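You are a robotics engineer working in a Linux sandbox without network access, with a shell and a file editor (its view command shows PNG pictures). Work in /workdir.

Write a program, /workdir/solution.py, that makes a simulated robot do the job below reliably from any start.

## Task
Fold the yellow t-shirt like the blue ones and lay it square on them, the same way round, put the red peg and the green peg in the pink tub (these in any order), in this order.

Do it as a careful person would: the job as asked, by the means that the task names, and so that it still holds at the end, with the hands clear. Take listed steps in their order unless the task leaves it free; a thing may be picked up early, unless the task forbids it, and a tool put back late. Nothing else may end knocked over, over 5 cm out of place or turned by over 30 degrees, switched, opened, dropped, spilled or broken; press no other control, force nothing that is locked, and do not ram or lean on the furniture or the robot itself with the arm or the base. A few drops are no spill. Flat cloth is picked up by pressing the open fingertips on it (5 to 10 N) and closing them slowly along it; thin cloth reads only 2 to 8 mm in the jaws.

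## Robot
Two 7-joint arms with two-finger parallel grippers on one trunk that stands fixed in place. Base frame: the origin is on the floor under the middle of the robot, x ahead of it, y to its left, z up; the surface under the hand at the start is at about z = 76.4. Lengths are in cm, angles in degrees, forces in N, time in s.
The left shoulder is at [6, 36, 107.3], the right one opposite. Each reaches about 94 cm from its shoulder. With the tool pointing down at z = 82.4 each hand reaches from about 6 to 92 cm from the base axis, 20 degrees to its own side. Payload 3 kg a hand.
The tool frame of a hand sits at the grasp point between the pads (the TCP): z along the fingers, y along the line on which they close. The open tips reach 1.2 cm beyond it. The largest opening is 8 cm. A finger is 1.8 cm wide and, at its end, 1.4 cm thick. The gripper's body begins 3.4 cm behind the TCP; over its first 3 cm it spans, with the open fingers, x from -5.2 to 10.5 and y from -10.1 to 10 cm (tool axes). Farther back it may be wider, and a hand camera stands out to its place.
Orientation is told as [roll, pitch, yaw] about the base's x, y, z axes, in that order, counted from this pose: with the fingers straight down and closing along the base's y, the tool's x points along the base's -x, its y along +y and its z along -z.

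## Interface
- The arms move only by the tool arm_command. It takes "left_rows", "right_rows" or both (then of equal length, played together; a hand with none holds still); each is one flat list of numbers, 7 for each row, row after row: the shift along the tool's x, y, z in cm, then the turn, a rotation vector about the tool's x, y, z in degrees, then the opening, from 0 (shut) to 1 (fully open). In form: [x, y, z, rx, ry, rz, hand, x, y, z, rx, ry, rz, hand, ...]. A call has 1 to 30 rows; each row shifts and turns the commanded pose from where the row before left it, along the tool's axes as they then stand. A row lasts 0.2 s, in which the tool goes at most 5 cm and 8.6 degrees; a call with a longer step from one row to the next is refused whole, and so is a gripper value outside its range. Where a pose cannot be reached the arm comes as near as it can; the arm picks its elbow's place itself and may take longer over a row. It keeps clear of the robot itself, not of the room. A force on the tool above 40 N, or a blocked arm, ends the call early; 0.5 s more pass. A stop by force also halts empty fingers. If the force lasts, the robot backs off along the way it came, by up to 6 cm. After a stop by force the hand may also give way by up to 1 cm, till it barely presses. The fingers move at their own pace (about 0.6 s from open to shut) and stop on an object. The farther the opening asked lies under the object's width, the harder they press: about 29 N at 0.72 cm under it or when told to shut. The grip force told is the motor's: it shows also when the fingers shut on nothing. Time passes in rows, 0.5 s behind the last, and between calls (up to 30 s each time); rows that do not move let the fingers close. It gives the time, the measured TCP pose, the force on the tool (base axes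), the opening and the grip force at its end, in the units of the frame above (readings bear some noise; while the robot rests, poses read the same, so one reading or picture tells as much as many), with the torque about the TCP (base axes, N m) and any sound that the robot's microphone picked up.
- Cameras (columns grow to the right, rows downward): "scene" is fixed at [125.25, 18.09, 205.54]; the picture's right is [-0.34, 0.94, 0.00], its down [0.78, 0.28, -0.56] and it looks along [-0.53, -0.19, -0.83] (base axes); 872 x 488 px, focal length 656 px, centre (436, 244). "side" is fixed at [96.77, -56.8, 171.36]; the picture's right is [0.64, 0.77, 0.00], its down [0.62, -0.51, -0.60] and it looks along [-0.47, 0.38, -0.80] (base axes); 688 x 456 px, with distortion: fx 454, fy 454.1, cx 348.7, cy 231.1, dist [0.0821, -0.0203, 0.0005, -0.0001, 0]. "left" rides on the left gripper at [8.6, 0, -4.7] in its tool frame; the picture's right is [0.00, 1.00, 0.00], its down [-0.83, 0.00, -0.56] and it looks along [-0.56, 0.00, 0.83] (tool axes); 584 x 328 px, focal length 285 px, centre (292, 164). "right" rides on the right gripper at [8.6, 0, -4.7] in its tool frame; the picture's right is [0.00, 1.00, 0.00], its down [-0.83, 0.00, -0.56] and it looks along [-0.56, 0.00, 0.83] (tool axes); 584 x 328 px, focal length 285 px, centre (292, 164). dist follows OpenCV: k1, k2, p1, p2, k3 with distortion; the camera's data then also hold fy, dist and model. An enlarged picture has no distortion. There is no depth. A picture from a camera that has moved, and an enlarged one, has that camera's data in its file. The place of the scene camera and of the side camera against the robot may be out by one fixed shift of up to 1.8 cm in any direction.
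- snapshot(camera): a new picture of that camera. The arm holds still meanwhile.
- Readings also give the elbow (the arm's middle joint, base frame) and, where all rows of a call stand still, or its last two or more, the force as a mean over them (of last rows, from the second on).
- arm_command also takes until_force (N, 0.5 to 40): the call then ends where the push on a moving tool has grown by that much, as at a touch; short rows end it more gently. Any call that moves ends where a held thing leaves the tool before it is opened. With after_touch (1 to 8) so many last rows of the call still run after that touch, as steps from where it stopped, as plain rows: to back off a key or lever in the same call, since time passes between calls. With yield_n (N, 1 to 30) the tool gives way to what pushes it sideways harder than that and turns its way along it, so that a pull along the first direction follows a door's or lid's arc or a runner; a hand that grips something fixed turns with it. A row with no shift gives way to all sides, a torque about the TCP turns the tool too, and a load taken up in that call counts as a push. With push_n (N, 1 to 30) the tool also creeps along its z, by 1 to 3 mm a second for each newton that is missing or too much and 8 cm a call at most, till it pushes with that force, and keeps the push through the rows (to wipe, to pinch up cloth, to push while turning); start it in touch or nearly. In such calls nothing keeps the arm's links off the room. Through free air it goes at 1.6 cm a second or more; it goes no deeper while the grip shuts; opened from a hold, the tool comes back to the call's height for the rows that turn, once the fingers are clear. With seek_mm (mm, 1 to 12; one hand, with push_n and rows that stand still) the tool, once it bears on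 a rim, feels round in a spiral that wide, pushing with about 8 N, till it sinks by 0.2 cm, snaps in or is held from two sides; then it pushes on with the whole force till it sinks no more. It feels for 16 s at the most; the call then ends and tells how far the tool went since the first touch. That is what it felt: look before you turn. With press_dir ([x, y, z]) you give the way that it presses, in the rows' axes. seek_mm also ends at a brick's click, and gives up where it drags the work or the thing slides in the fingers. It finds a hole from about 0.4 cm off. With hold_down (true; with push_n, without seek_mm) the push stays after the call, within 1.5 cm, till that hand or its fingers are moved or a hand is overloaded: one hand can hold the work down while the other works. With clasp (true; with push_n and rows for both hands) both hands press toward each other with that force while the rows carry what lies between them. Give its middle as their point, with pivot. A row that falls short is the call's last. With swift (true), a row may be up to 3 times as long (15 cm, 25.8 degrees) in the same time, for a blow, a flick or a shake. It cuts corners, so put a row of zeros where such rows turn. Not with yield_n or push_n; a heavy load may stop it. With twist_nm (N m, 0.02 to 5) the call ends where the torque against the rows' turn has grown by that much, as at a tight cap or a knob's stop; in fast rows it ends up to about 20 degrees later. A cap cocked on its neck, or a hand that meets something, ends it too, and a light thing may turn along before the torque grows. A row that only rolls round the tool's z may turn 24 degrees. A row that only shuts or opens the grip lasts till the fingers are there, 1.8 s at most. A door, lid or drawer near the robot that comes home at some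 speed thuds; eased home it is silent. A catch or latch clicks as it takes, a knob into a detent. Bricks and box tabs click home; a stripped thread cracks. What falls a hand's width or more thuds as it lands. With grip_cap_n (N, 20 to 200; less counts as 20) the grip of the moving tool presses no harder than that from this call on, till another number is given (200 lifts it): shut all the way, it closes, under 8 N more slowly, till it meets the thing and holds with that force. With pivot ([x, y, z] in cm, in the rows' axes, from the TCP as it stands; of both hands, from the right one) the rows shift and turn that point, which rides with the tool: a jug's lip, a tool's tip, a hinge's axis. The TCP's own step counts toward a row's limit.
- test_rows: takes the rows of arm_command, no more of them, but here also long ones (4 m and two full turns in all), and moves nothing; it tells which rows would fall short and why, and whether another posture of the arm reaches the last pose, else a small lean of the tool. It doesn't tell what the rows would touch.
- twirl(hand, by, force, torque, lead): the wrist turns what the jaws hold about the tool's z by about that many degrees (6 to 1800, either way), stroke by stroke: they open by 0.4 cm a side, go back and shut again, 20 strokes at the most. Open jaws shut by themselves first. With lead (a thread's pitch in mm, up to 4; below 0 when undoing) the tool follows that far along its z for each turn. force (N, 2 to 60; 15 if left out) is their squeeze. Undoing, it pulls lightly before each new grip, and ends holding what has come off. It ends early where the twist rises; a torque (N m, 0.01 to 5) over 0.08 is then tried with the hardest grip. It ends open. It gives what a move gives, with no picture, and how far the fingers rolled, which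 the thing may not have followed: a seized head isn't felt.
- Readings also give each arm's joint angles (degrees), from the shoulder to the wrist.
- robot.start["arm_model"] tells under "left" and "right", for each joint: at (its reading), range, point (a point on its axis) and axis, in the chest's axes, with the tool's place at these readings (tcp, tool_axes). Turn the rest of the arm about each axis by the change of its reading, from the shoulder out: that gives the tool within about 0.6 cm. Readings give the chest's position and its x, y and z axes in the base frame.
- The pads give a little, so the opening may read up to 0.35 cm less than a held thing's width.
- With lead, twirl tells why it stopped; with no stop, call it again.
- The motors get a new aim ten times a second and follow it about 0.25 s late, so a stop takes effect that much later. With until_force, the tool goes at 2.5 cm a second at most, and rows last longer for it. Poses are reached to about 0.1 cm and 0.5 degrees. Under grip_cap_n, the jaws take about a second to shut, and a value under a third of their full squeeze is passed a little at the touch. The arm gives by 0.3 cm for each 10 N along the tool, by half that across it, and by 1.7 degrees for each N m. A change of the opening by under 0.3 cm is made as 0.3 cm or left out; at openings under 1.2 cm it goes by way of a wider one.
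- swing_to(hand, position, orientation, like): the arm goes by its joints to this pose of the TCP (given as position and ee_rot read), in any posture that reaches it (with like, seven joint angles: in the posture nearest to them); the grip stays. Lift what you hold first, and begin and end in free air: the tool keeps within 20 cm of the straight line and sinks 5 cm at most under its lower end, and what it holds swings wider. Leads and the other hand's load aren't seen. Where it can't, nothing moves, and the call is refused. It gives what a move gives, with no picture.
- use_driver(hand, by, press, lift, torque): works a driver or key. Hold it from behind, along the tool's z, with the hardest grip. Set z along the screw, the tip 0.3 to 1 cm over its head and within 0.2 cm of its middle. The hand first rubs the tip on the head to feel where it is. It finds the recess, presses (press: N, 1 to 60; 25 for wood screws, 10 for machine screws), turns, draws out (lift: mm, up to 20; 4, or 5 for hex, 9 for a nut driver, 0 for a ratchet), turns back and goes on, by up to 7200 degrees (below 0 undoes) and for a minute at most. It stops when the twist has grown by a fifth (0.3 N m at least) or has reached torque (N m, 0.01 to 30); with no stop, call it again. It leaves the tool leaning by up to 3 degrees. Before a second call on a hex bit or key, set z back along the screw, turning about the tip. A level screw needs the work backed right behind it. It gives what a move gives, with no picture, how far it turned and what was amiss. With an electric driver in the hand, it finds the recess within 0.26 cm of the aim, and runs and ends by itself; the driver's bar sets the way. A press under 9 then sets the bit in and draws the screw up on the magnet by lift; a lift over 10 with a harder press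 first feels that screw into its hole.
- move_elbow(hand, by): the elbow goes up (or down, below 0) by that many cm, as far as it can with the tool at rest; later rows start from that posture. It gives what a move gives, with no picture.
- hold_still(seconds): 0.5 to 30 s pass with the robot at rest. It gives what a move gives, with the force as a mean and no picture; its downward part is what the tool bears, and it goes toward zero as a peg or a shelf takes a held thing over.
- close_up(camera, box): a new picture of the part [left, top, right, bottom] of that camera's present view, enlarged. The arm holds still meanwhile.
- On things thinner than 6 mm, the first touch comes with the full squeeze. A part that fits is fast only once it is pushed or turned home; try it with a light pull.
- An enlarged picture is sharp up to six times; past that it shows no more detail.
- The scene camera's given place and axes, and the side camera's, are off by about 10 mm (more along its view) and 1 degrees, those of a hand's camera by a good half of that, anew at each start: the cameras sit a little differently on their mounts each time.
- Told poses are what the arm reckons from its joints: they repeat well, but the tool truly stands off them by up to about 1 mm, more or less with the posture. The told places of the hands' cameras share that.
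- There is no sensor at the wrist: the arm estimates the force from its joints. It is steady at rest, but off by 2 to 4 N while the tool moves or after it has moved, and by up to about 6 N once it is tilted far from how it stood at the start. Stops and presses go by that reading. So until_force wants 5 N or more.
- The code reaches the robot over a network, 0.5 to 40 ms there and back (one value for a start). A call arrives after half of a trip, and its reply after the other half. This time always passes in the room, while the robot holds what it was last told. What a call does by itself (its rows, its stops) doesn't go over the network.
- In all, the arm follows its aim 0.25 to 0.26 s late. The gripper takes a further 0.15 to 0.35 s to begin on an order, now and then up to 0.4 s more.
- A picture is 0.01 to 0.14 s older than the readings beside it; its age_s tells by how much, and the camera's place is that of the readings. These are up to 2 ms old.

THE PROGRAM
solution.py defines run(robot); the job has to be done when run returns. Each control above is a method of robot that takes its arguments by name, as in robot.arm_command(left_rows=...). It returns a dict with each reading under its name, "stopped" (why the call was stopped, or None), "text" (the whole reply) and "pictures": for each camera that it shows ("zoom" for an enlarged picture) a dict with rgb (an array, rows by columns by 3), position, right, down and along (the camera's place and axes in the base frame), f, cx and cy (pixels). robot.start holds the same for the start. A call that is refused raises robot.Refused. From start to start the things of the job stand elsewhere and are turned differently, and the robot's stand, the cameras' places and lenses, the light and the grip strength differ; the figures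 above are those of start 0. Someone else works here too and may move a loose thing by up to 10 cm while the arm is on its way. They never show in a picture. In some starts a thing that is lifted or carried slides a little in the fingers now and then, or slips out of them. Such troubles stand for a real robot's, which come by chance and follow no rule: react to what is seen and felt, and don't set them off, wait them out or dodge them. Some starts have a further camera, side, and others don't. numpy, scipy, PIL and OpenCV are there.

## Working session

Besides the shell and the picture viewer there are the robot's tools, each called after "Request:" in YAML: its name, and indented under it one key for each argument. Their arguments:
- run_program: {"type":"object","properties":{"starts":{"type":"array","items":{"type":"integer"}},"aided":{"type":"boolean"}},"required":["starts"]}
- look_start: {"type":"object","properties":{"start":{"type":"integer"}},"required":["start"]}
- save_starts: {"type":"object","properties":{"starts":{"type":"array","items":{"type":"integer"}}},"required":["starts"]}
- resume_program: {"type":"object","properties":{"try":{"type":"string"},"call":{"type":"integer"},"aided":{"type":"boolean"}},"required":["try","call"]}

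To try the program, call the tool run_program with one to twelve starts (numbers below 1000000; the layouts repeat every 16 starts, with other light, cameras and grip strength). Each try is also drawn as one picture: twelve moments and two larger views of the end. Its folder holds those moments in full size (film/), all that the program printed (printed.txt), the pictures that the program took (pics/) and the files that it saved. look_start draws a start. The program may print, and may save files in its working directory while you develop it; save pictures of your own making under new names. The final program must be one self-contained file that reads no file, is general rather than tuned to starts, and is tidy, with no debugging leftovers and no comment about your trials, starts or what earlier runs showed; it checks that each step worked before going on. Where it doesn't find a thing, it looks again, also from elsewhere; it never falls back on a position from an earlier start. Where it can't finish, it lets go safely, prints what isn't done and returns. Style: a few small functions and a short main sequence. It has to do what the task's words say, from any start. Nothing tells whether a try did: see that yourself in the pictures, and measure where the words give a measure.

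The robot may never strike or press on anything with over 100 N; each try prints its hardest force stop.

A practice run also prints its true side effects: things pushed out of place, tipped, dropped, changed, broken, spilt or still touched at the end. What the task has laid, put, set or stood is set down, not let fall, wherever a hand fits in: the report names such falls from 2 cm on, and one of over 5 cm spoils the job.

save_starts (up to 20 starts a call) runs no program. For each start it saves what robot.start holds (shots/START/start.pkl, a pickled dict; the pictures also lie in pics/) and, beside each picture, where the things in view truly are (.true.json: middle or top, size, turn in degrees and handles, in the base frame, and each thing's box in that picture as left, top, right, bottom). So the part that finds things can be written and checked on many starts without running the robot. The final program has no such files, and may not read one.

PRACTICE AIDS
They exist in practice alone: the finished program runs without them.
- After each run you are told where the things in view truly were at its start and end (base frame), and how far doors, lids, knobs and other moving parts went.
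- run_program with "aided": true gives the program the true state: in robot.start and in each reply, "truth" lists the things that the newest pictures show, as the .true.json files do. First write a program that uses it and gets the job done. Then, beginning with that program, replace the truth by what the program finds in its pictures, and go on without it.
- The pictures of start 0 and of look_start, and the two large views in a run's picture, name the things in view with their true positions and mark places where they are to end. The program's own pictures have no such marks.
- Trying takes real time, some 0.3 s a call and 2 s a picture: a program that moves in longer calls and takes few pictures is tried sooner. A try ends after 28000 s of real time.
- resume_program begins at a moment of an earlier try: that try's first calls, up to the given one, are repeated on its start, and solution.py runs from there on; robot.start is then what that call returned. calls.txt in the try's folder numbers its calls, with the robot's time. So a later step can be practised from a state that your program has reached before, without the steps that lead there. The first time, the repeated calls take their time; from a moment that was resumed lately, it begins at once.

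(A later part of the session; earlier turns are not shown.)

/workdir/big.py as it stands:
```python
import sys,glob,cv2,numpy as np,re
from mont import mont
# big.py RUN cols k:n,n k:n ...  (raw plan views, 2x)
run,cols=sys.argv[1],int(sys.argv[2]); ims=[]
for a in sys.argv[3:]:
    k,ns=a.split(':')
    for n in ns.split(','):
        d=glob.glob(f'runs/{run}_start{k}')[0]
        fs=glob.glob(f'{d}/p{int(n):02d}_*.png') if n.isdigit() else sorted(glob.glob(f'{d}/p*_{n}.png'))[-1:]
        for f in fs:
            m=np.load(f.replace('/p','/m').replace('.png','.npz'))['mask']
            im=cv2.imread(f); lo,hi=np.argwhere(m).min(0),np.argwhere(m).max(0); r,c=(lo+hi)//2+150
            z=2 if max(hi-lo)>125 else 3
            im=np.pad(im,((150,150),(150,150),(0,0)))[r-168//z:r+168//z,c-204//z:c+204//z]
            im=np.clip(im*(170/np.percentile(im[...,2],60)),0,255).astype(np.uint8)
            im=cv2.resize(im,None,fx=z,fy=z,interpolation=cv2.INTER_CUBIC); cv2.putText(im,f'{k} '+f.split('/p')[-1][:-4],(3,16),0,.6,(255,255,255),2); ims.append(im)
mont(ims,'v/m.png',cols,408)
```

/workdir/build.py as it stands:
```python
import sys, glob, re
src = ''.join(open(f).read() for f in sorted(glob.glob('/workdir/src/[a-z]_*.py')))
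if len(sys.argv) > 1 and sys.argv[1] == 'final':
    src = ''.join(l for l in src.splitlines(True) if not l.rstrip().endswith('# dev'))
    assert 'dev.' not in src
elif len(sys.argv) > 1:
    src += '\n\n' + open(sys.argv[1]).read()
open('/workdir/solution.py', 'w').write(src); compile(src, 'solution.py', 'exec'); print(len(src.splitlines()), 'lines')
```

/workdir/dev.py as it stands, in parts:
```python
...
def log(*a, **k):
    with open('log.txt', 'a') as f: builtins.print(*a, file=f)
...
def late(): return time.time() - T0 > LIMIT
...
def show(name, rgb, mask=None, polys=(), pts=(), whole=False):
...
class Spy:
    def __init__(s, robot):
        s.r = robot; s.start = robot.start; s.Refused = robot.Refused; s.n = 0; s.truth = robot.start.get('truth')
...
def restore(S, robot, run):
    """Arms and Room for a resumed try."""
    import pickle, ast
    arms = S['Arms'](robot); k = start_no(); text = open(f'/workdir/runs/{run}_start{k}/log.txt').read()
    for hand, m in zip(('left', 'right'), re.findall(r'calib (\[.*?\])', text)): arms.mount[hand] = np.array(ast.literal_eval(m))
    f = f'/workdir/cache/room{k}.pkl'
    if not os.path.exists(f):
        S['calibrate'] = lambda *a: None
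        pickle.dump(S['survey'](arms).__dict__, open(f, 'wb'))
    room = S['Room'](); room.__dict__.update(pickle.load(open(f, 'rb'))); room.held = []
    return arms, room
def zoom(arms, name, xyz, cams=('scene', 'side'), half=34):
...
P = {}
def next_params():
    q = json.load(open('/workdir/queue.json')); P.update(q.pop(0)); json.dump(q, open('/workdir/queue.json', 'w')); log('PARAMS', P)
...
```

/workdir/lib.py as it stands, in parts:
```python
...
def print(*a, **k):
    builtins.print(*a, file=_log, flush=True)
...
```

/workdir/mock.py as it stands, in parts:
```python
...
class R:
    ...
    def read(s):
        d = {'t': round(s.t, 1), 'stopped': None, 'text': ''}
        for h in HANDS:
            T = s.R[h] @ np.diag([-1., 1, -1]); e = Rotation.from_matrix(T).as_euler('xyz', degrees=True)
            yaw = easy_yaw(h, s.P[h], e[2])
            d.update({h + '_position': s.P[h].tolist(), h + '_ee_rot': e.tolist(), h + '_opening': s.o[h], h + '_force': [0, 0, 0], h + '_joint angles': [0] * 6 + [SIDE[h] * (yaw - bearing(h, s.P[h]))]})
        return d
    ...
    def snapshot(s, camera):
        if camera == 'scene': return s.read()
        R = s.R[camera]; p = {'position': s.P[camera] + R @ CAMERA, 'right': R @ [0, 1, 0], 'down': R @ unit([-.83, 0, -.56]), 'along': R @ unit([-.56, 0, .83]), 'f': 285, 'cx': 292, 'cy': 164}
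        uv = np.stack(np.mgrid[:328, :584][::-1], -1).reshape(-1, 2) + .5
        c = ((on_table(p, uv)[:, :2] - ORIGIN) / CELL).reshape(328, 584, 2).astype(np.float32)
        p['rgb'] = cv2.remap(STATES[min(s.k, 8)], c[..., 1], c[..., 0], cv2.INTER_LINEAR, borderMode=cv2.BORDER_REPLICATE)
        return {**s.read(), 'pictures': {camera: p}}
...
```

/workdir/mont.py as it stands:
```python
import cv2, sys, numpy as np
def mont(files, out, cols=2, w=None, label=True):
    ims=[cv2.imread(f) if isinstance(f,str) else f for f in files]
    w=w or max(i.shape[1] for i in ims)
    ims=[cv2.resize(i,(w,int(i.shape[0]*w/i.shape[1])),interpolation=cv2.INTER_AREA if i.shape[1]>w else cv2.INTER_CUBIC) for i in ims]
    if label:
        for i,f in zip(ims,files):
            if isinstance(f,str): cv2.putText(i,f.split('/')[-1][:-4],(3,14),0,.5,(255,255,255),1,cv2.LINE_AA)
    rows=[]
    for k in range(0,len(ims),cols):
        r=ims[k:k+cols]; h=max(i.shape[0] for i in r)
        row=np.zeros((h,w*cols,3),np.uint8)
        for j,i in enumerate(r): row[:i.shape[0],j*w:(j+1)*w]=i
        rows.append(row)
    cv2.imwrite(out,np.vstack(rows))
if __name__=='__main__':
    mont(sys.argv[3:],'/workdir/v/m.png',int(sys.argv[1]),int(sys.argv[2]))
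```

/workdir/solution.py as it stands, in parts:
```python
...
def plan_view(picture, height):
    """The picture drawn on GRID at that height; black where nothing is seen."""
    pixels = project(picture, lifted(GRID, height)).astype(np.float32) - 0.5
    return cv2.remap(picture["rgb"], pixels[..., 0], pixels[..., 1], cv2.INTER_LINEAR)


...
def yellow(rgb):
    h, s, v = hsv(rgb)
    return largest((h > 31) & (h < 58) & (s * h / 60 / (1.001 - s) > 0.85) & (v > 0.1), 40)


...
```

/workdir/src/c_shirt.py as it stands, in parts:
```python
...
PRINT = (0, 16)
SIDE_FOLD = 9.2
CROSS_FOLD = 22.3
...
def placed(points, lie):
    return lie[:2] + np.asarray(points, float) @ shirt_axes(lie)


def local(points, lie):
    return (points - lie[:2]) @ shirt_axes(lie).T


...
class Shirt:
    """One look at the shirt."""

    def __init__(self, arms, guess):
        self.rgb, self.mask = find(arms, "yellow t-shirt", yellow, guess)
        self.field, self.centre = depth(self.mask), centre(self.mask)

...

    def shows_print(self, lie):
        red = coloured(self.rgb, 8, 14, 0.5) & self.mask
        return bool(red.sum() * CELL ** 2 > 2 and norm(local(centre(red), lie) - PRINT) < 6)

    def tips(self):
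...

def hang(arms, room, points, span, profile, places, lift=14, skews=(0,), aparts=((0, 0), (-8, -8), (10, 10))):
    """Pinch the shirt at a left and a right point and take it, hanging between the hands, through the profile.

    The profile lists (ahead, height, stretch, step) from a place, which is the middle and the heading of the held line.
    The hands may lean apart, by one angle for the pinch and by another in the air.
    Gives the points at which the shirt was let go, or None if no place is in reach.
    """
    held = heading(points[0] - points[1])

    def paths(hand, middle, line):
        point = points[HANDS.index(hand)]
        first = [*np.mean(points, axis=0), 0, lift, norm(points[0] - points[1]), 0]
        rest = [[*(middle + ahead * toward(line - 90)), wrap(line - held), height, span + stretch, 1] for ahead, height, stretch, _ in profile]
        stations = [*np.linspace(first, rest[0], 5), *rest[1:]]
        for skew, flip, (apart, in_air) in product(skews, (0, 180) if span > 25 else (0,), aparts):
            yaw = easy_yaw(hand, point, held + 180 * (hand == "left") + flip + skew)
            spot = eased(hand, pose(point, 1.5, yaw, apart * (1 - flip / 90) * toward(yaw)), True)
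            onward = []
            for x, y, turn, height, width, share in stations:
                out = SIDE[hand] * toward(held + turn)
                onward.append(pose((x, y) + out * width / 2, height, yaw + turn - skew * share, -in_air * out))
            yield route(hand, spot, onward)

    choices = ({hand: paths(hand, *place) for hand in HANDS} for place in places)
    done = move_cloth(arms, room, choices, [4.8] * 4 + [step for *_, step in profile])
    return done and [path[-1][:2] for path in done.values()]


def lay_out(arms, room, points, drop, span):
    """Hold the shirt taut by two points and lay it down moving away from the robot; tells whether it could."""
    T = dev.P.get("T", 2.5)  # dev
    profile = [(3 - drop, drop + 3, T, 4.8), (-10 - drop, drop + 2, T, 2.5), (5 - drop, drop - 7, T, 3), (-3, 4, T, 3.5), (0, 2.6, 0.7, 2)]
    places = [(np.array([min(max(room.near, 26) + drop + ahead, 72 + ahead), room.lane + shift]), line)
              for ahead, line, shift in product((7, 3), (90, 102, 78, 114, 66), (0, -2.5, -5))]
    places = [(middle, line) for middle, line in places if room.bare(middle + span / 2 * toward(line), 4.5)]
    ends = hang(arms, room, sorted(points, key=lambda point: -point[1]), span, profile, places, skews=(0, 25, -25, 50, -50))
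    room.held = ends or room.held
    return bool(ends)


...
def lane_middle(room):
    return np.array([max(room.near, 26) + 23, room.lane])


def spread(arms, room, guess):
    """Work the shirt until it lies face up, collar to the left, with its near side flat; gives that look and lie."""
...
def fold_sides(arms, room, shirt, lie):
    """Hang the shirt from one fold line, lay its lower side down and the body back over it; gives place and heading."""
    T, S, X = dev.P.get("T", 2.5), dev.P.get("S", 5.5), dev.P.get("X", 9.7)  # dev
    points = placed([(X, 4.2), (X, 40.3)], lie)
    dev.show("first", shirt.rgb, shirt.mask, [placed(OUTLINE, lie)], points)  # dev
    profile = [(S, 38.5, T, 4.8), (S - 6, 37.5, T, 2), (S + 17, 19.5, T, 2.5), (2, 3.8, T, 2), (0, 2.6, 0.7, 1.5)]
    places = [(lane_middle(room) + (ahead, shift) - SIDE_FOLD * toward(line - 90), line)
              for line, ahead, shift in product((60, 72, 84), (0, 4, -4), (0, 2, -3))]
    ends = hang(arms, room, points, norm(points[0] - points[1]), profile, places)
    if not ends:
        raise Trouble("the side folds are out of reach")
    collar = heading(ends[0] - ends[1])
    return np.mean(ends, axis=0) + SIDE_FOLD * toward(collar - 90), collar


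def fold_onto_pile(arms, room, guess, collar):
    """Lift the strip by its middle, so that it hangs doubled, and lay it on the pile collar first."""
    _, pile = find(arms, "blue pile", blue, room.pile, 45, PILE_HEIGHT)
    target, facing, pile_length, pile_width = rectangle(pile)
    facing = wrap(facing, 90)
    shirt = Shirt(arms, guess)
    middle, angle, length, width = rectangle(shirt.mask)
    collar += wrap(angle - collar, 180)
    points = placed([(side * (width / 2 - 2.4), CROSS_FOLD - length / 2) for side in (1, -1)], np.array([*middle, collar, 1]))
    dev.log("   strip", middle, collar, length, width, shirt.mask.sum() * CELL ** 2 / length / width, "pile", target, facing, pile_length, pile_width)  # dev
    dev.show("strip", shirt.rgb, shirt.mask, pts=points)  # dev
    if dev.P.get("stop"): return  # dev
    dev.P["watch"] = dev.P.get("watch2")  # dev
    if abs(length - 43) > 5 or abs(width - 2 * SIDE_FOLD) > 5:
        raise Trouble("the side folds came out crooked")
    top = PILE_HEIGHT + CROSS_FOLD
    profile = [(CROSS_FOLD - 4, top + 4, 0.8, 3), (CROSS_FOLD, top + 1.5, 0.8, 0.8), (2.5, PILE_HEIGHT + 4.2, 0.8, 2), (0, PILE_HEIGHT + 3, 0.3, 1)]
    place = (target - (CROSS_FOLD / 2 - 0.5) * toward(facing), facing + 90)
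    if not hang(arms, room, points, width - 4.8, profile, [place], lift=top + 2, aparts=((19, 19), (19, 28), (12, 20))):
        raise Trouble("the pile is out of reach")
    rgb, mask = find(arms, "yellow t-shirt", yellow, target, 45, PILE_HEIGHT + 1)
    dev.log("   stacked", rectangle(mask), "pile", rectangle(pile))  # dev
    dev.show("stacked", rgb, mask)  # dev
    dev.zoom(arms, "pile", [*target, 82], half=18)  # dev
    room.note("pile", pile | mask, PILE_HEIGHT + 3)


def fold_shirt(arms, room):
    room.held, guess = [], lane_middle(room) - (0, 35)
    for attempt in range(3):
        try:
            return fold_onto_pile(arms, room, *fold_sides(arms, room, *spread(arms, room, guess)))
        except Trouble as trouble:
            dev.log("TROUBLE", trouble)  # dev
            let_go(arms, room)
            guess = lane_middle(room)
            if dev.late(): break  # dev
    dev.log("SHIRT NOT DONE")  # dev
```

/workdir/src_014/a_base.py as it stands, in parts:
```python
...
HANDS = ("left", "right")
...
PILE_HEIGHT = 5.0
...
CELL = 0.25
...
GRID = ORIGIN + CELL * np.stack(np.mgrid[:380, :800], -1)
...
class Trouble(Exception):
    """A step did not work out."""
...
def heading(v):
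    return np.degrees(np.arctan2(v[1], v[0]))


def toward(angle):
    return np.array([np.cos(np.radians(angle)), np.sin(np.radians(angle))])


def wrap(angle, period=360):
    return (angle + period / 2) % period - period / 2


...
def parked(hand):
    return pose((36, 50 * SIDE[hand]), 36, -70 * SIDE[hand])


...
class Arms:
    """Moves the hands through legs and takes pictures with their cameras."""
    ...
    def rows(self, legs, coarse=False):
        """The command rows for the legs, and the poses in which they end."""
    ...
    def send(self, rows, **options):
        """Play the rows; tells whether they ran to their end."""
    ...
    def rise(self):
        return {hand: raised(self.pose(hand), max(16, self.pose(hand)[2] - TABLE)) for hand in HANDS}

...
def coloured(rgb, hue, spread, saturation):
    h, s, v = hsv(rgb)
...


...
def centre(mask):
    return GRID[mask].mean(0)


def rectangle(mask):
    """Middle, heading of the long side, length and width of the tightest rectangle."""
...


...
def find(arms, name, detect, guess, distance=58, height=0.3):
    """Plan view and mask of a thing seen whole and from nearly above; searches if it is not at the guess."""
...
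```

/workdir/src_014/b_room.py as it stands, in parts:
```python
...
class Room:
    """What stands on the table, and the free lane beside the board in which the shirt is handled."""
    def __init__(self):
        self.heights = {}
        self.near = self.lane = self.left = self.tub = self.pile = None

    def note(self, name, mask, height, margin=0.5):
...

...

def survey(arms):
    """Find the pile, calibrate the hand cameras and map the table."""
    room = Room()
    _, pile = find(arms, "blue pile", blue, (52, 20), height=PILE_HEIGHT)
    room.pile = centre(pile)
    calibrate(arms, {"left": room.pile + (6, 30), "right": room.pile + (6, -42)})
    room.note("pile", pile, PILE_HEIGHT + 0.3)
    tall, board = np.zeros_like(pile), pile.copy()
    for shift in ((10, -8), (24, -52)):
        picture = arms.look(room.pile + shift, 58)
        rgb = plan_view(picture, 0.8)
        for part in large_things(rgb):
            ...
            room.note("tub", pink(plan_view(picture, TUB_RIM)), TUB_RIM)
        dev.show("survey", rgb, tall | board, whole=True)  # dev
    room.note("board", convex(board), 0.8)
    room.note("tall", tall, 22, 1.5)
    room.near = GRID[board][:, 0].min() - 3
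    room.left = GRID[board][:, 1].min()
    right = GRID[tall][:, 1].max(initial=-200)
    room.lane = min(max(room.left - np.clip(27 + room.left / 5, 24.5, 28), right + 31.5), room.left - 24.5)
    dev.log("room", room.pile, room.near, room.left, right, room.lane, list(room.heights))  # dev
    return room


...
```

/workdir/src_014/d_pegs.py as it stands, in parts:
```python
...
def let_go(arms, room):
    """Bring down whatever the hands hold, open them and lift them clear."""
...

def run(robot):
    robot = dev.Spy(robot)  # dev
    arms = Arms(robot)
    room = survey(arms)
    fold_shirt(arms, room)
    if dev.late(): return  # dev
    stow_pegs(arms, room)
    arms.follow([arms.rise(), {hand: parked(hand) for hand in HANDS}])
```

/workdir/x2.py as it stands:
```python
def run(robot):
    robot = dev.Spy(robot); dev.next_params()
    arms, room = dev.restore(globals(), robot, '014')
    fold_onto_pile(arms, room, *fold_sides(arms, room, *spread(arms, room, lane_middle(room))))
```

View /workdir/v/a.png

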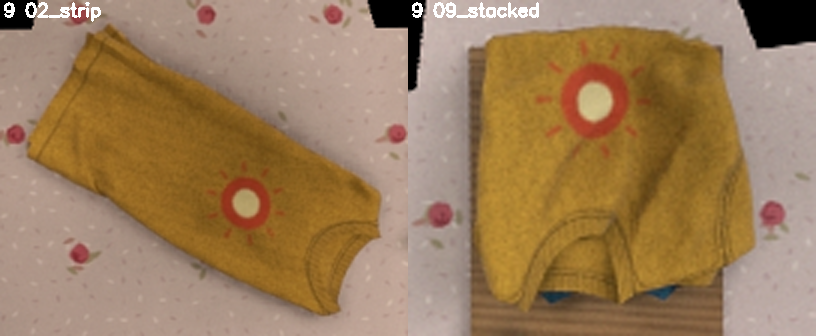

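View /workdir/v/m.png

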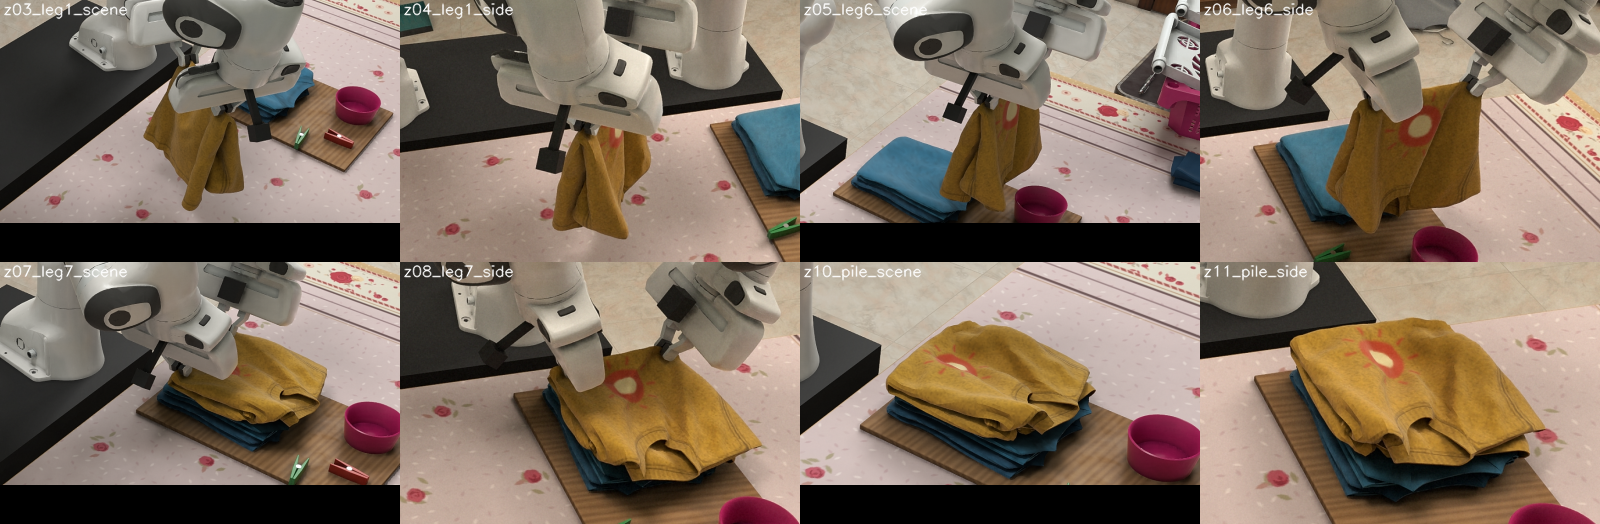

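```bash
cd /workdir; python3 - <<'E'
f='src/c_shirt.py'; s=open(f).read()
s=s.replace("wrap(line - held), height, span + stretch, 1] for ahead, height, stretch, _ in profile]","wrap(line - held) + slant, height, span + stretch, 1]\n                for ahead, slant, height, stretch, _ in profile]")
s=s.replace("lists (ahead, height, stretch, step)","lists (ahead, slant, height, stretch, step)")
s=s.replace("profile = [(3 - drop, drop + 3, T, 4.8), (-10 - drop, drop + 2, T, 2.5), (5 - drop, drop - 7, T, 3), (-3, 4, T, 3.5), (0, 2.6, 0.7, 2)]","profile = [(3 - drop, 0, drop + 3, T, 4.8), (-10 - drop, 0, drop + 2, T, 2.5), (5 - drop, 0, drop - 7, T, 3), (-3, 0, 4, T, 3.5), (0, 0, 2.6, 0.7, 2)]")
s=s.replace("profile = [(S, 38.5, T, 4.8), (S - 6, 37.5, T, 2), (S + 17, 19.5, T, 2.5), (2, 3.8, T, 2), (0, 2.6, 0.7, 1.5)]","profile = [(S, -K, 38.5, T, 4.8), (S - 6, -K, 37.5, T, 2), (S + 17, -K, 19.5, T, 2.5), (2, 0, 3.8, T, 2), (0, 0, 2.6, 0.7, 1.5)]")
s=s.replace('''T, S, X = dev.P.get("T", 2.5), dev.P.get("S", 5.5), dev.P.get("X", 9.7)''','''T, S, X, K = dev.P.get("T", 2.5), dev.P.get("S", 6.5), dev.P.get("X", 9.2), dev.P.get("K", 6)''')
s=s.replace("profile = [(CROSS_FOLD - 4, top + 4, 0.8, 3), (CROSS_FOLD, top + 1.5, 0.8, 0.8), (2.5, PILE_HEIGHT + 4.2, 0.8, 2), (0, PILE_HEIGHT + 3, 0.3, 1)]","profile = [(CROSS_FOLD - 4, 0, top + 2, 0.8, 3), (CROSS_FOLD, 0, top, 0.8, 0.8), (2.5, 0, PILE_HEIGHT + 4.2, 0.8, 2), (0, 0, PILE_HEIGHT + 3, 0.3, 1)]")
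s=s.replace("places, lift=14, skews","places, lift=14, bite=3.4, skews")
s=s.replace("[4.8] * 4 + [step for *_, step in profile])","[4.8] * 4 + [step for *_, step in profile], bite)")
s=s.replace("lift=top + 2, aparts=((19, 19), (19, 28), (12, 20)))","lift=top + 2, bite=B, aparts=((12, 20), (19, 22), (19, 28)))")
s=s.replace("    points = placed([(side * (width / 2 - 2.4)","    B, I = dev.P.get('B', 5.5), dev.P.get('I', 2.4)  # dev\n    points = placed([(side * (width / 2 - I)").replace("width - 4.8, profile","width - 2 * I, profile")
s=s.replace("(CROSS_FOLD / 2 - 0.5) * toward(facing)","(CROSS_FOLD / 2 - 1.5) * toward(facing)")
open(f,'w').write(s)
E
echo '[{"watch2":[6]}]' > queue.json; python3 build.py x2.py
cat > show.sh <<'E'
#!/bin/bash
# show.sh RUN K : log digest and one picture
d=runs/$1_start$2
grep -v "close_up\|test \|\[d0" $d/log.txt | grep "PARAMS\|push_n\|strip\|stacked\|plan\|snapshot.*\[\[\|TROUBLE\|MISS\|packet" | sed 's/real [0-9]*//; s/F\[[^]]*\]//g; s/\(\.[0-9][0-9]\)[0-9]*/\1/g' | cut -c1-200 | uniq | tail -${3:-14}
python3 - $1 $2 <<'P'
import sys,glob,cv2,subprocess,numpy as np
from mont import mont
r,k=sys.argv[1:3]; d=f'runs/{r}_start{k}'
ns=[f.split('/p')[-1][:2] for f in sorted(glob.glob(d+'/p[0-9]*.png'))][1:]
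ims=[]
if ns:
    subprocess.run(['python3','big.py',r,str(len(ns)),f'{k}:'+','.join(ns)]); im=cv2.imread('v/m.png'); ims=[im[:,408*i:408*i+408] for i in range(len(ns))]
mont(ims+sorted(glob.glob(d+'/z*.png')),'v/m.png',min(4,len(ims)+len(glob.glob(d+'/z*.png'))) if len(ims)+len(glob.glob(d+'/z*.png'))!=6 else 3,380)
P
E
chmod +x show.sh
```

```text
905 lines
```

Request:
resume_program:
  try: "014_start9"
  call: 72
  aided: true

```text
start 9: the program ran to its end; ended at 275 s after 28 calls; force stops 0; side effects: none; picture: runs/020_start9/film.png
truly, at the start (base frame, cm): yellow t-shirt middle [37.5, -42.7, 78.6], its own corners (two of the hem, then the upper outer ends) [[32.0, -43.2, 76.7], [38.1, -42.3, 76.6], [38.4, -49.7, 76.5], [37.3, -30.4, 76.6]], the middle of its top edge [43.0, -41.0, 76.6], 22% lying open; red peg middle [62.2, 35.0, 78.0], turned 179.0 degrees; pink tub top [60.5, 46.0, 77.6], turned -90.0 degrees; green peg middle [55.8, 30.2, 78.0], turned 102.0 degrees; right tool box catch middle [63.8, -32.7, 89.6], turned to 0.0 degrees (shut 0.0, open 100.0); peg tub middle [60.5, 46.0, 79.2], turned -90.0 degrees; washing board middle [47.0, 40.0, 76.8], turned -90.0 degrees; folded blue t-shirt middle [39.6, 40.5, 80.3], turned -89.0 degrees; folded blue t-shirt middle [39.5, 39.7, 78.2], turned -91.0 degrees; tool box lid middle [75.0, -43.7, 93.0], turned to -0.0 degrees (shut 0.0, open 105.0); left tool box catch middle [86.2, -32.7, 89.6], turned to 0.0 degrees (shut 0.0, open 100.0); tool box middle [75.0, -44.0, 82.5], turned 180.0 degrees; spray bottle trigger middle [96.7, -21.6, 98.9], turned to -0.0 degrees (shut 0.0, open 20.0)
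truly, at the end (base frame, cm): yellow t-shirt middle [37.6, 39.9, 82.3], its own corners (two of the hem, then the upper outer ends) [[47.5, 46.3, 82.0], [44.4, 31.0, 82.6], [42.2, 29.4, 78.6], [41.8, 40.8, 82.3]], the middle of its top edge [49.2, 41.6, 81.5], 34% lying open; red peg middle [62.2, 35.0, 78.0], turned 179.0 degrees; pink tub top [60.5, 46.0, 77.6], turned -90.0 degrees; green peg middle [55.8, 30.2, 78.0], turned 102.0 degrees; folded blue t-shirt middle [39.6, 40.5, 80.3], turned -89.0 degrees; folded blue t-shirt middle [39.5, 39.7, 78.2], turned -91.0 degrees; washing board middle [47.0, 40.0, 76.8], turned -90.0 degrees; right tool box catch middle [63.8, -32.7, 89.6], turned to 0.0 degrees (shut 0.0, open 100.0); peg tub middle [60.5, 46.0, 79.2], turned -90.0 degrees; tool box lid middle [75.0, -43.7, 93.0], turned to -0.0 degrees (shut 0.0, open 105.0)
truly, parts that move: right tool box catch turns from 0 (shut) to 100 (open) degrees: 0 at the start, 0 to 0 on the way, 0 at the end; tool box lid turns from 0 (shut) to 105 (open) degrees: -0 at the start, -0 to -0 on the way, -0 at the end; left tool box catch turns from 0 (shut) to 100 (open) degrees: 0 at the start, 0 to 0 on the way, 0 at the end; spray bottle trigger turns from 0 (shut) to 20 (open) degrees: -0 at the start, -0 to -0 on the way, -0 at the end
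```

```bash
cd /workdir; ./show.sh 020 9
```

```text
#2 snapshot {'camera': 'right'} [[47.4, -18.9, 76.6], [71.6, -20.3, 77.1], [60.3, 13.4, 77.3], [39.6, 12.9, 77.0]] [64.0, 22.1, 76.6] 0.8 78.5
   plan (0, 0) [('l', [54.0, 19.0, 78.0, -91.0, 0.0, 0.0], [50.0, 20.0, 79.0, -120.0, 0.0, 0.0]), ('r', [54.0, -17.0, 78.0, 89.0, 0.0, 0.0], [32.0, -12.0, 79.0, 60.0, -0.0, -0.0])]
#5 t=216.8  l17: [54.5 18.6 77.9] [  0.  -0. -90.]  o0.32 r17: [ 53.9 -17.3  77.8] [-0.  0. 89.]  o0.24 {'push_n': 8} 
#8 snapshot {'camera': 'scene'} [[33.2, -14.5, 76.6], [44.2, -20.0, 76.6], [53.2, 6.4, 76.5], [58.1, 9.3, 77.0]] [59.1, 19.2, 76.6] 0.59 79.4
#11 snapshot {'camera': 'left'} [[33.2, -14.5, 76.6], [44.2, -20.0, 76.6], [53.2, 6.3, 76.5], [58.2, 9.2, 77.0]] [59.3, 19.2, 76.6] 0.61 79.4
#13 snapshot {'camera': 'right'} [[33.2, -14.5, 76.6], [44.2, -20.0, 76.6], [53.2, 6.3, 76.5], [58.2, 9.2, 77.0]] [59.3, 19.2, 76.6] 0.61 79.4
   strip [49.1  0.9] 56.30 44.27 22.29 0.89 pile [39.4 40.5] 1.54 21.20 17.95
   plan (0, 0) [('l', [42.0, 6.0, 78.0, -34.0, 10.0, -7.0], [30.0, 49.0, 84.0, -88.0, 1.0, -20.0]), ('r', [56.0, -4.0, 78.0, 146.0, -10.0, 7.0], [30.0, 31.0, 84.0, 92.0, -1.0, 20.0])]
#16 t=255.1  l17: [41.7  5.8 78.1] [  0. -12. -34.]  o0.7 r17: [56.3 -3.9 78.1] [ -1. -12. 146.]  o0.65 {'push_n': 8} 
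#18 snapshot {'camera': 'scene'} [[51.4, 46.6, 82.5], [51.6, 34.3, 83.9], [49.3, 31.1, 87.8], [51.4, 41.4, 89.1]] [54.0, 41.8, 82.5] 0.12 104.7
#20 snapshot {'camera': 'side'} [[51.3, 46.2, 82.5], [51.4, 34.1, 84.0], [49.2, 31.0, 87.9], [51.2, 41.3, 89.1]] [53.8, 41.7, 82.5] 0.13 104.7
#23 snapshot {'camera': 'scene'} [[47.5, 46.2, 82.1], [44.2, 31.1, 82.8], [42.2, 29.4, 78.6], [41.7, 40.8, 82.4]] [49.2, 41.6, 81.5] 0.32 86.0
#26 snapshot {'camera': 'left'} [[47.5, 46.3, 82.0], [44.4, 31.0, 82.6], [42.2, 29.4, 78.6], [41.8, 40.8, 82.3]] [49.2, 41.6, 81.5] 0.34 84.9
   stacked (array([38.9, 39.6]), 0.0, 23.49, 23.49) pile (array([39.4, 40.5]), 1.54, 21.20, 17.95)
```

View /workdir/v/m.png

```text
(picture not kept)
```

```bash
cd /workdir; ls runs/020_start9/pics | tr '\n' ' '; cat > t1.py <<'E'
import sys,os,json,glob; sys.path.insert(0,'/workdir'); os.makedirs('/tmp/t',exist_ok=True); os.chdir('/tmp/t')
from solution import *
from mont import mont
def load(f):
    j = json.load(open(f[:-4] + '.json')); j = {k: (np.array(v) if isinstance(v, list) else v) for k, v in j.items()}
    j['rgb'] = cv2.imread(f)[:, :, ::-1].copy(); return j
if __name__=='__main__':
  ims=[]
  for d,n in [('020_start9',1),('019_start9',1)]+[(f'014_start{k}',4) for k in (0,1,2,3,7,11,12,13)]:
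    fs=sorted(glob.glob(f'/workdir/runs/{d}/pics/*_scene.png')); p=load(fs[min(n,len(fs)-1)]); rgb=plan_view(p,.6); m=yellow(rgb)
    print(d,p['position'].round(),m.sum()/16)
    cv2.drawContours(rgb,cv2.findContours(m.astype(np.uint8),0,1)[0],-1,(0,255,0),1)
    r,c=np.argwhere(m).mean(0).astype(int)+150 if m.any() else (300,550)
    ims.append(np.pad(rgb,((150,150),(150,150),(0,0)))[r-120:r+110,c-140:c+140,::-1].copy())
  mont(ims,'/workdir/v/m.png',5,280)
E
python3 t1.py
```

```text
096_left.json 096_left.png 098_right.json 098_right.png 105_scene.json 105_scene.png 108_left.json 108_left.png 111_right.json 111_right.png 117_scene.json 117_scene.png 118_zoom.json 118_zoom.png 119_side.json 119_side.png 120_zoom.json 120_zoom.png 122_scene.json 122_scene.png 125_left.json 125_left.png 126_zoom.json 126_zoom.png 127_zoom.json 127_zoom.png 020_start9 [ 98. -86. 180.] 315.5625
019_start9 [ 98. -86. 180.] 355.375
014_start0 [125.  18. 206.] 613.8125
014_start1 [111. -46. 157.] 653.875
014_start2 [ 27.  80. 144.] 0.0
014_start3 [118. -40. 154.] 492.9375
014_start7 [121. -11. 144.] 489.6875
014_start11 [140.   7. 142.] 605.75
014_start12 [125. -42. 157.] 684.0625
014_start13 [116. -50. 148.] 660.0625
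```

View /workdir/v/m.png

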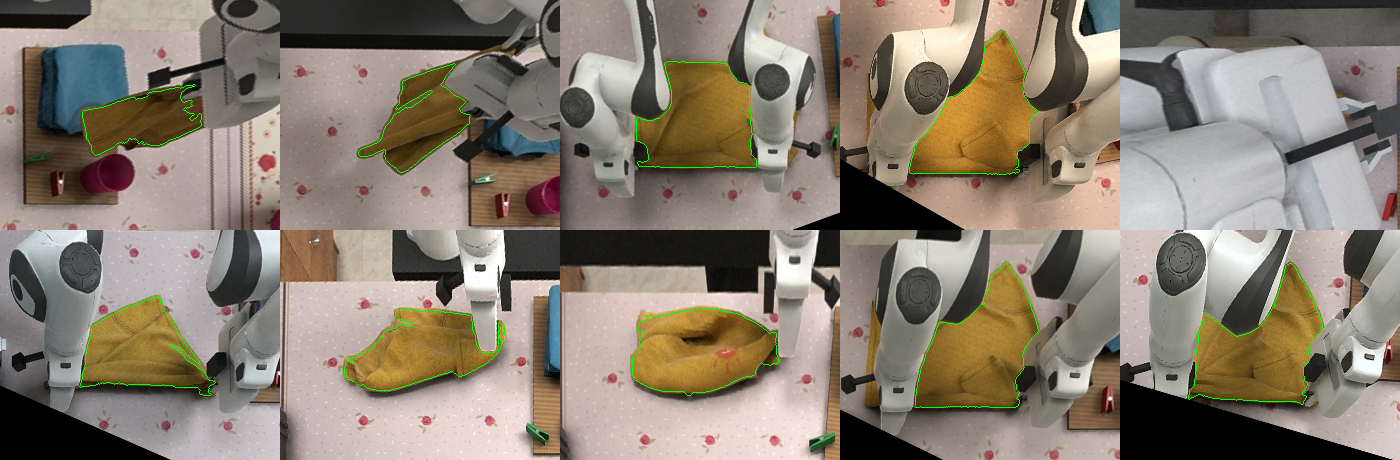

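```bash
cd /workdir; python3 - <<'E'
f='src/c_shirt.py'; s=open(f).read()
s=s.replace('''dev.P.get("S", 6.5), dev.P.get("X", 9.2), dev.P.get("K", 6)''','''dev.P.get("S", 4), dev.P.get("X", 9.2), dev.P.get("K", 5)''')
s=s.replace("(S + 17, -K, 19.5, T, 2.5), (2, 0, 3.8, T, 2), (0, 0, 2.6, 0.7, 1.5)]","(S + 17, -K, 19.5, T, 2.5), (7, 0, 6.5, T, 2), (1, 0, 3.4, T, 1.5), (0, 0, 2.6, 0.7, 1.5)]")
s=s.replace("ends = hang(arms, room, points, norm(points[0] - points[1]), profile, places)","ends = hang(arms, room, points, norm(points[0] - points[1]), profile, places, bite=4.5)")
s=s.replace('''    def shows_print(self, lie):
        red = coloured(self.rgb, 8, 14, 0.5) & self.mask
        return bool(red.sum() * CELL ** 2 > 2 and norm(local(centre(red), lie) - PRINT) < 6)
''','''    def print_offset(self, lie):
        """How far the print on the chest is from its place, across and down; far off if it does not show."""
        red = coloured(self.rgb, 8, 14, 0.5) & self.mask
        return local(centre(red), lie) - PRINT if red.sum() * CELL ** 2 > 2 else np.full(2, 99.0)

    def shows_print(self, lie):
        return norm(self.print_offset(lie)) < 6

    def edges(self, lie, downs):
        """The left and the right edge, as distances across, at so many cm down from the neck."""
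        across, down = local(GRID[self.mask], lie).T
        return np.array([(across[row].max(initial=-99), across[row].min(initial=99)) for row in (abs(down - d) < 1 for d in downs)])

    def strip_lie(self, collar):
        """The lie of the shirt as a long strip whose collar points roughly that way."""
        points = GRID[self.mask] - self.centre
        collar += wrap(heading(np.linalg.eigh(points.T @ points)[1][:, 1]) - collar, 180)
        return np.array([*(self.centre + (points @ toward(collar)).max() * toward(collar)), collar, 1])
''')
s=s.replace('''    def __init__(self, arms, guess):
        self.rgb, self.mask = find(arms, "yellow t-shirt", yellow, guess)''','''    def __init__(self, arms, guess, distance=58, height=0.3):
        self.rgb, self.mask = find(arms, "yellow t-shirt", yellow, guess, distance, height)''')
a=s.index('def fold_onto_pile(')
s=s[:a]+'''def fold_onto_pile(arms, room, guess, collar):
    """Lift the strip by its middle, so that it hangs doubled, and lay it on the pile collar first; gives its lie there."""
    _, pile = find(arms, "blue pile", blue, room.pile, 45, PILE_HEIGHT)
    room.pile, facing, _, _ = rectangle(pile)
    facing = wrap(facing, 90)
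    shirt = Shirt(arms, guess)
    lie = shirt.strip_lie(collar)
    edges = shirt.edges(lie, (5, 13, CROSS_FOLD, 31, 39))
    B, I = dev.P.get('B', 5.5), dev.P.get('I', 2.6)  # dev
    points = placed([(across, CROSS_FOLD) for across in edges[2] + (-I, I)], lie)
    dev.log("   strip", lie, edges.T.round(1).tolist(), "print", shirt.print_offset(lie), "len", rectangle(shirt.mask)[2], "pile", rectangle(pile))  # dev
    dev.show("strip", shirt.rgb, shirt.mask, pts=points)  # dev
    if dev.P.get("stop"): return  # dev
    dev.P["watch"] = dev.P.get("watch2")  # dev
    if abs(abs(edges) - SIDE_FOLD).max() > 3 or not shirt.shows_print(lie):
        raise Trouble("the side folds came out crooked")
    top = PILE_HEIGHT + CROSS_FOLD
    profile = [(CROSS_FOLD - 4, 0, top + 2, 0.8, 3), (CROSS_FOLD, 0, top, 0.8, 0.8), (2.5, 0, PILE_HEIGHT + 4.2, 0.8, 2), (0, 0, PILE_HEIGHT + 3, 0.3, 1)]
    place = (room.pile - (CROSS_FOLD / 2 - 1.5) * toward(facing), facing + 90)
    if not hang(arms, room, points, norm(points[0] - points[1]), profile, [place], lift=top + 2, bite=B, aparts=((12, 20), (19, 22), (19, 28))):
        raise Trouble("the pile is out of reach")
    return np.array([*(room.pile + CROSS_FOLD / 2 * toward(facing)), facing, 1])


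def check_stack(arms, room, lie):
    shirt = Shirt(arms, room.pile, 45, PILE_HEIGHT + 1)
    edges, down = shirt.edges(lie, range(4, 21, 2)), local(GRID[shirt.mask], lie)[:, 1]
    dev.log("   stacked", edges.T.round(1).tolist(), "down", down.min().round(1), down.max().round(1), "print", shirt.print_offset(lie))  # dev
    dev.show("stacked", shirt.rgb, shirt.mask)  # dev
    dev.zoom(arms, "pile", [*room.pile, 82], half=18)  # dev
    if abs(edges - (9.4, -9.4)).max() > 3 or not shirt.shows_print(lie):
        raise Trouble("the t-shirt does not lie neatly on the pile")
    room.note("pile", shirt.mask, PILE_HEIGHT + 3)


def fold_shirt(arms, room):
    guess = lane_middle(room) - (0, 35)
    for attempt in range(3):
        try:
            strip = fold_sides(arms, room, *spread(arms, room, guess))
            return check_stack(arms, room, fold_onto_pile(arms, room, *strip))
        except Trouble as trouble:
            dev.log("TROUBLE", trouble)  # dev
            let_go(arms, room)
            guess, room.held = lane_middle(room), []
            if dev.late(): break  # dev
    raise Trouble("the t-shirt would not fold neatly onto the pile")
'''
open(f,'w').write(s)
f='src/b_room.py'; s=open(f).read()
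s=s.replace("        self.heights = {}\n","        self.heights, self.held = {}, []\n")
open(f,'w').write(s)
f='src/d_pegs.py'; s=open(f).read()
a=s.index('def run(')
s=s[:a]+'''def run(robot):
    robot = dev.Spy(robot)  # dev
    arms, room = Arms(robot), Room()
    steps = [("finding the things", survey), ("folding the t-shirt onto the pile", fold_shirt), ("putting the pegs in the tub", stow_pegs)]
    try:
        while steps:
            if dev.late(): return  # dev
            steps[0][1](arms, room)
            steps.pop(0)
    except (Trouble, robot.Refused) as trouble:
        print(f"Not done: {', '.join(name for name, _ in steps)} ({trouble}).")
        dev.log("NOT DONE", trouble)  # dev
        let_go(arms, room)
    arms.send(arms.rows([arms.rise(), {hand: parked(hand) for hand in HANDS}])[0])
'''
open(f,'w').write(s)
f='src/b_room.py'; s=open(f).read()
s=s.replace('def survey(arms):','def survey(arms, room):').replace("    room = Room()\n","").replace("list(room.heights))  # dev\n    return room\n","list(room.heights))  # dev\n")
open(f,'w').write(s)
s=open('dev.py').read()
s=s.replace("pickle.dump(S['survey'](arms).__dict__, open(f, 'wb'))","room = S['Room'](); S['survey'](arms, room); pickle.dump(room.__dict__, open(f, 'wb'))")
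open('dev.py','w').write(s)
E
cat > x2.py <<'E'
def run(robot):
    robot = dev.Spy(robot); dev.next_params()
    arms, room = dev.restore(globals(), robot, dev.P.get('run', '014'))
    check_stack(arms, room, fold_onto_pile(arms, room, *fold_sides(arms, room, *spread(arms, room, lane_middle(room)))))
E
echo '[{}]' > queue.json; python3 build.py x2.py; for k in 7 8; do echo == $k; grep -v "snapshot\|^#[0-9]* test" runs/014_start$k/log.txt | grep -B2 -A1 "TROUBLE" | cut -c1-330; done
```

```text
932 lines
== 7
#90 t=138.9 real 1067 l17: [ 43.5 -26.4  78. ] [ -0.  10. 127.] F8.0 o0.4 r17: [ 64.7 -54.7  78. ] [  0.  -0. -28.] F8.9 o0.47 {'push_n': 8} 
#91 t=145.0 real 1136 l30: [ 27.9 -32.8 116. ] [  0.  10. 102.] F-0.6 o0.39 r30: [ 34.2 -68.  116.2] [ -0.   0. -78.] F1.2 o0.21   left hand out of reach, approached as far as the arm can: row 15 (row 15: the arm would meet the other arm; short by 1.2 cm and 0.0 degrees)
TROUBLE a pose was out of reach
#92 t=146.1 real 1146 l8: [ 28.2 -34.3 107.2] [  0.  10. 102.] F-1.7 o0.39 r8: [ 34. -68. 107.] [ -0.   0. -78.] F1.9 o0.21   left hand out of reach, approached as far as the arm can: row 2 (row 2: the arm would meet the other arm; short by 0.4 cm and 0.0 degrees)
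--
#186 t=309.0 real 2523 l17: [ 49.  -29.6  78. ] [  0.  10. 142.] F8.5 o0.34 r17: [ 65.4 -61.6  77.7] [  0.  -0. -88.] F8.5 o0.35 {'push_n': 8} 
#187 t=313.8 real 2566 l30: [ 25.3 -33.  115.6] [ -0.  10. 102.] F0.3 o0.33 r30: [ 32.  -68.7 115.9] [  0.   0. -78.] F0.1 o0.35   left hand out of reach, approached as far as the arm can: row 16 (row 16: the arm would meet the other arm; short by 0.9 cm and 0.0 degrees)
TROUBLE a pose was out of reach
#188 t=315.4 real 2576 l8: [ 25.5 -33.6 111.8] [ -0.  10. 102.] F-1.0 o0.33 r8: [ 32.  -68.8 111.2] [ -0.   0. -78.] F1.6 o0.35   left hand out of reach, approached as far as the arm can: row 1 (row 1: the arm would meet the other arm; short by 0.7 cm and 0.0 degrees)
== 8
   far edge [-5.3 -5.4 -5.8 -6.1 -6.4 -6.9 -7.3 -7.4 -7.5] misfit 2.1137044
   [d11_second]
TROUBLE the first fold came out crooked
#84 t=229.6 real 1445 l1: [ 36.   49.9 112.6] [  0.   0. -70.] F-0.8 o3.25 r1: [ 49.4  -1.8 126.2] [  0.  29. 180.] F-1.5 o3.25  
--
   far edge [-2.9 -3.8 -4.8 -5.6 -6.5 -7.3 -7.9 -8.7 -9.5] misfit 1.6516919
   [d15_second]
TROUBLE the first fold came out crooked
#109 t=297.5 real 1942 l1: [ 35.9  49.8 112.3] [ -0.  -0. -70.] F-1.3 o3.22 r1: [ 49.5  -1.8 126.1] [  0.  29. 180.] F-1.2 o3.22  
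--
   no plan [0] [["('r', 2, 150, 72, 3.3, [71.0, 19.0])", "('r', 1, -14, 72, 2.7, [71.0, 18.0])", "('r', 1, -149, 76, 4.3, [71.0, 19.0])"]]
   no plan [4] []
TROUBLE the t-shirt is out of reach
#139 t=367.0 real 2374 l1: [ 36.1  50.  112.6] [ -0.   0. -70.] F-2.2 o3.16 r1: [ 49.4  -1.9 126.2] [   0.   29. -180.] F-1.3 o3.19  
--
#157 t=397.8 real 2418 l1: [72.5 34.4 78.7] [ -0.  -0. -34.] F-1.3 o0.0  
#158 t=398.9 real 2419 l3: [72.6 34.3 84.7] [ -0.  -0. -34.] F-2.1 o0.0  
TROUBLE the red peg is not in the fingers
#159 t=400.0 real 2421 l1: [72.6 34.3 84.7] [ -0.  -0. -34.] F-2.0 o3.19 r1: [ 36.  -50.  112.4] [-0.  0. 70.] F-0.6 o3.19  
--
   no plan [0] [[]]
   no plan [0] [[]]
TROUBLE the red peg cannot be reached
#165 t=408.5 real 2433 l1: [67.4 34.6 94.1] [   0.   29. -180.] F-1.5 o3.16 r1: [ 36.  -50.  112.4] [ 0. -0. 70.] F-1.5 o3.22  
--
#183 t=435.3 real 2475 l9: [ 36.1  50.  112.3] [  0.  -0. -70.] F-2.6 o8.0 r9: [ 66.8 -30.2 126. ] [  0.  29. 180.] F-0.8 o8.0  
#185 t=440.1 real 2481 l16: [ 66.7  30.  126. ] [ -0.  29. 180.] F-2.4 o8.0 r16: [ 36.1 -49.9 112.5] [ 0.  0. 70.] F-1.4 o8.0  
TROUBLE the red peg was not found
#187 t=441.4 real 2484 l1: [ 66.7  30.  126. ] [ -0.  29. 180.] F-2.3 o3.19 r1: [ 36.1 -49.9 112.5] [ 0.  0. 70.] F-1.2 o3.22  
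--
#205 t=469.5 real 2523 l10: [ 36.   50.  112.3] [  0.   0. -70.] F-2.0 o7.97 r10: [ 66.8 -29.9 126.3] [ -0.  29. 180.] F-0.4 o8.0  
#207 t=474.0 real 2528 l16: [ 66.7  29.9 125.9] [  0.  28. 180.] F-1.4 o7.97 r16: [ 36.  -50.1 112.4] [-0. -0. 70.] F-0.5 o8.0  
TROUBLE the red peg was not found
#209 t=476.4 real 2531 l1: [ 66.7  29.9 125.9] [ -0.  29. 180.] F-0.2 o3.19 r1: [ 36.  -50.1 112.4] [-0. -0. 70.] F-0.8 o3.19  
```

Request:
resume_program:
  try: "014_start9"
  call: 72
  aided: true

```text
start 9: the program ran to its end; ended at 265 s after 28 calls; force stops 0; side effects: none; picture: runs/021_start9/film.png
truly, at the start (base frame, cm): yellow t-shirt middle [37.5, -42.7, 78.6], its own corners (two of the hem, then the upper outer ends) [[32.0, -43.2, 76.7], [38.1, -42.3, 76.6], [38.4, -49.7, 76.5], [37.3, -30.4, 76.6]], the middle of its top edge [43.0, -41.0, 76.6], 22% lying open; red peg middle [62.2, 35.0, 78.0], turned 179.0 degrees; pink tub top [60.5, 46.0, 77.6], turned -90.0 degrees; green peg middle [55.8, 30.2, 78.0], turned 102.0 degrees; right tool box catch middle [63.8, -32.7, 89.6], turned to 0.0 degrees (shut 0.0, open 100.0); peg tub middle [60.5, 46.0, 79.2], turned -90.0 degrees; washing board middle [47.0, 40.0, 76.8], turned -90.0 degrees; folded blue t-shirt middle [39.6, 40.5, 80.3], turned -89.0 degrees; folded blue t-shirt middle [39.5, 39.7, 78.2], turned -91.0 degrees; tool box lid middle [75.0, -43.7, 93.0], turned to -0.0 degrees (shut 0.0, open 105.0); left tool box catch middle [86.2, -32.7, 89.6], turned to 0.0 degrees (shut 0.0, open 100.0); tool box middle [75.0, -44.0, 82.5], turned 180.0 degrees; spray bottle trigger middle [96.7, -21.6, 98.9], turned to -0.0 degrees (shut 0.0, open 20.0)
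truly, at the end (base frame, cm): yellow t-shirt middle [37.8, 40.7, 82.7], its own corners (two of the hem, then the upper outer ends) [[48.0, 48.8, 81.7], [45.3, 34.3, 83.6], [43.1, 36.2, 83.5], [40.7, 41.0, 82.6]], the middle of its top edge [48.6, 41.0, 81.6], 30% lying open; red peg middle [62.2, 35.0, 78.0], turned 179.0 degrees; pink tub top [60.5, 46.0, 77.6], turned -90.0 degrees; green peg middle [55.8, 30.2, 78.0], turned 102.0 degrees; folded blue t-shirt middle [39.6, 40.5, 80.3], turned -89.0 degrees; folded blue t-shirt middle [39.5, 39.7, 78.2], turned -91.0 degrees; washing board middle [47.0, 40.0, 76.8], turned -90.0 degrees; right tool box catch middle [63.8, -32.7, 89.6], turned to 0.0 degrees (shut 0.0, open 100.0); peg tub middle [60.5, 46.0, 79.2], turned -90.0 degrees; tool box lid middle [75.0, -43.7, 93.0], turned to -0.0 degrees (shut 0.0, open 105.0)
truly, parts that move: right tool box catch turns from 0 (shut) to 100 (open) degrees: 0 at the start, 0 to 0 on the way, 0 at the end; tool box lid turns from 0 (shut) to 105 (open) degrees: -0 at the start, -0 to -0 on the way, -0 at the end; left tool box catch turns from 0 (shut) to 100 (open) degrees: 0 at the start, 0 to 0 on the way, 0 at the end; spray bottle trigger turns from 0 (shut) to 20 (open) degrees: -0 at the start, -0 to -0 on the way, -0 at the end
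```

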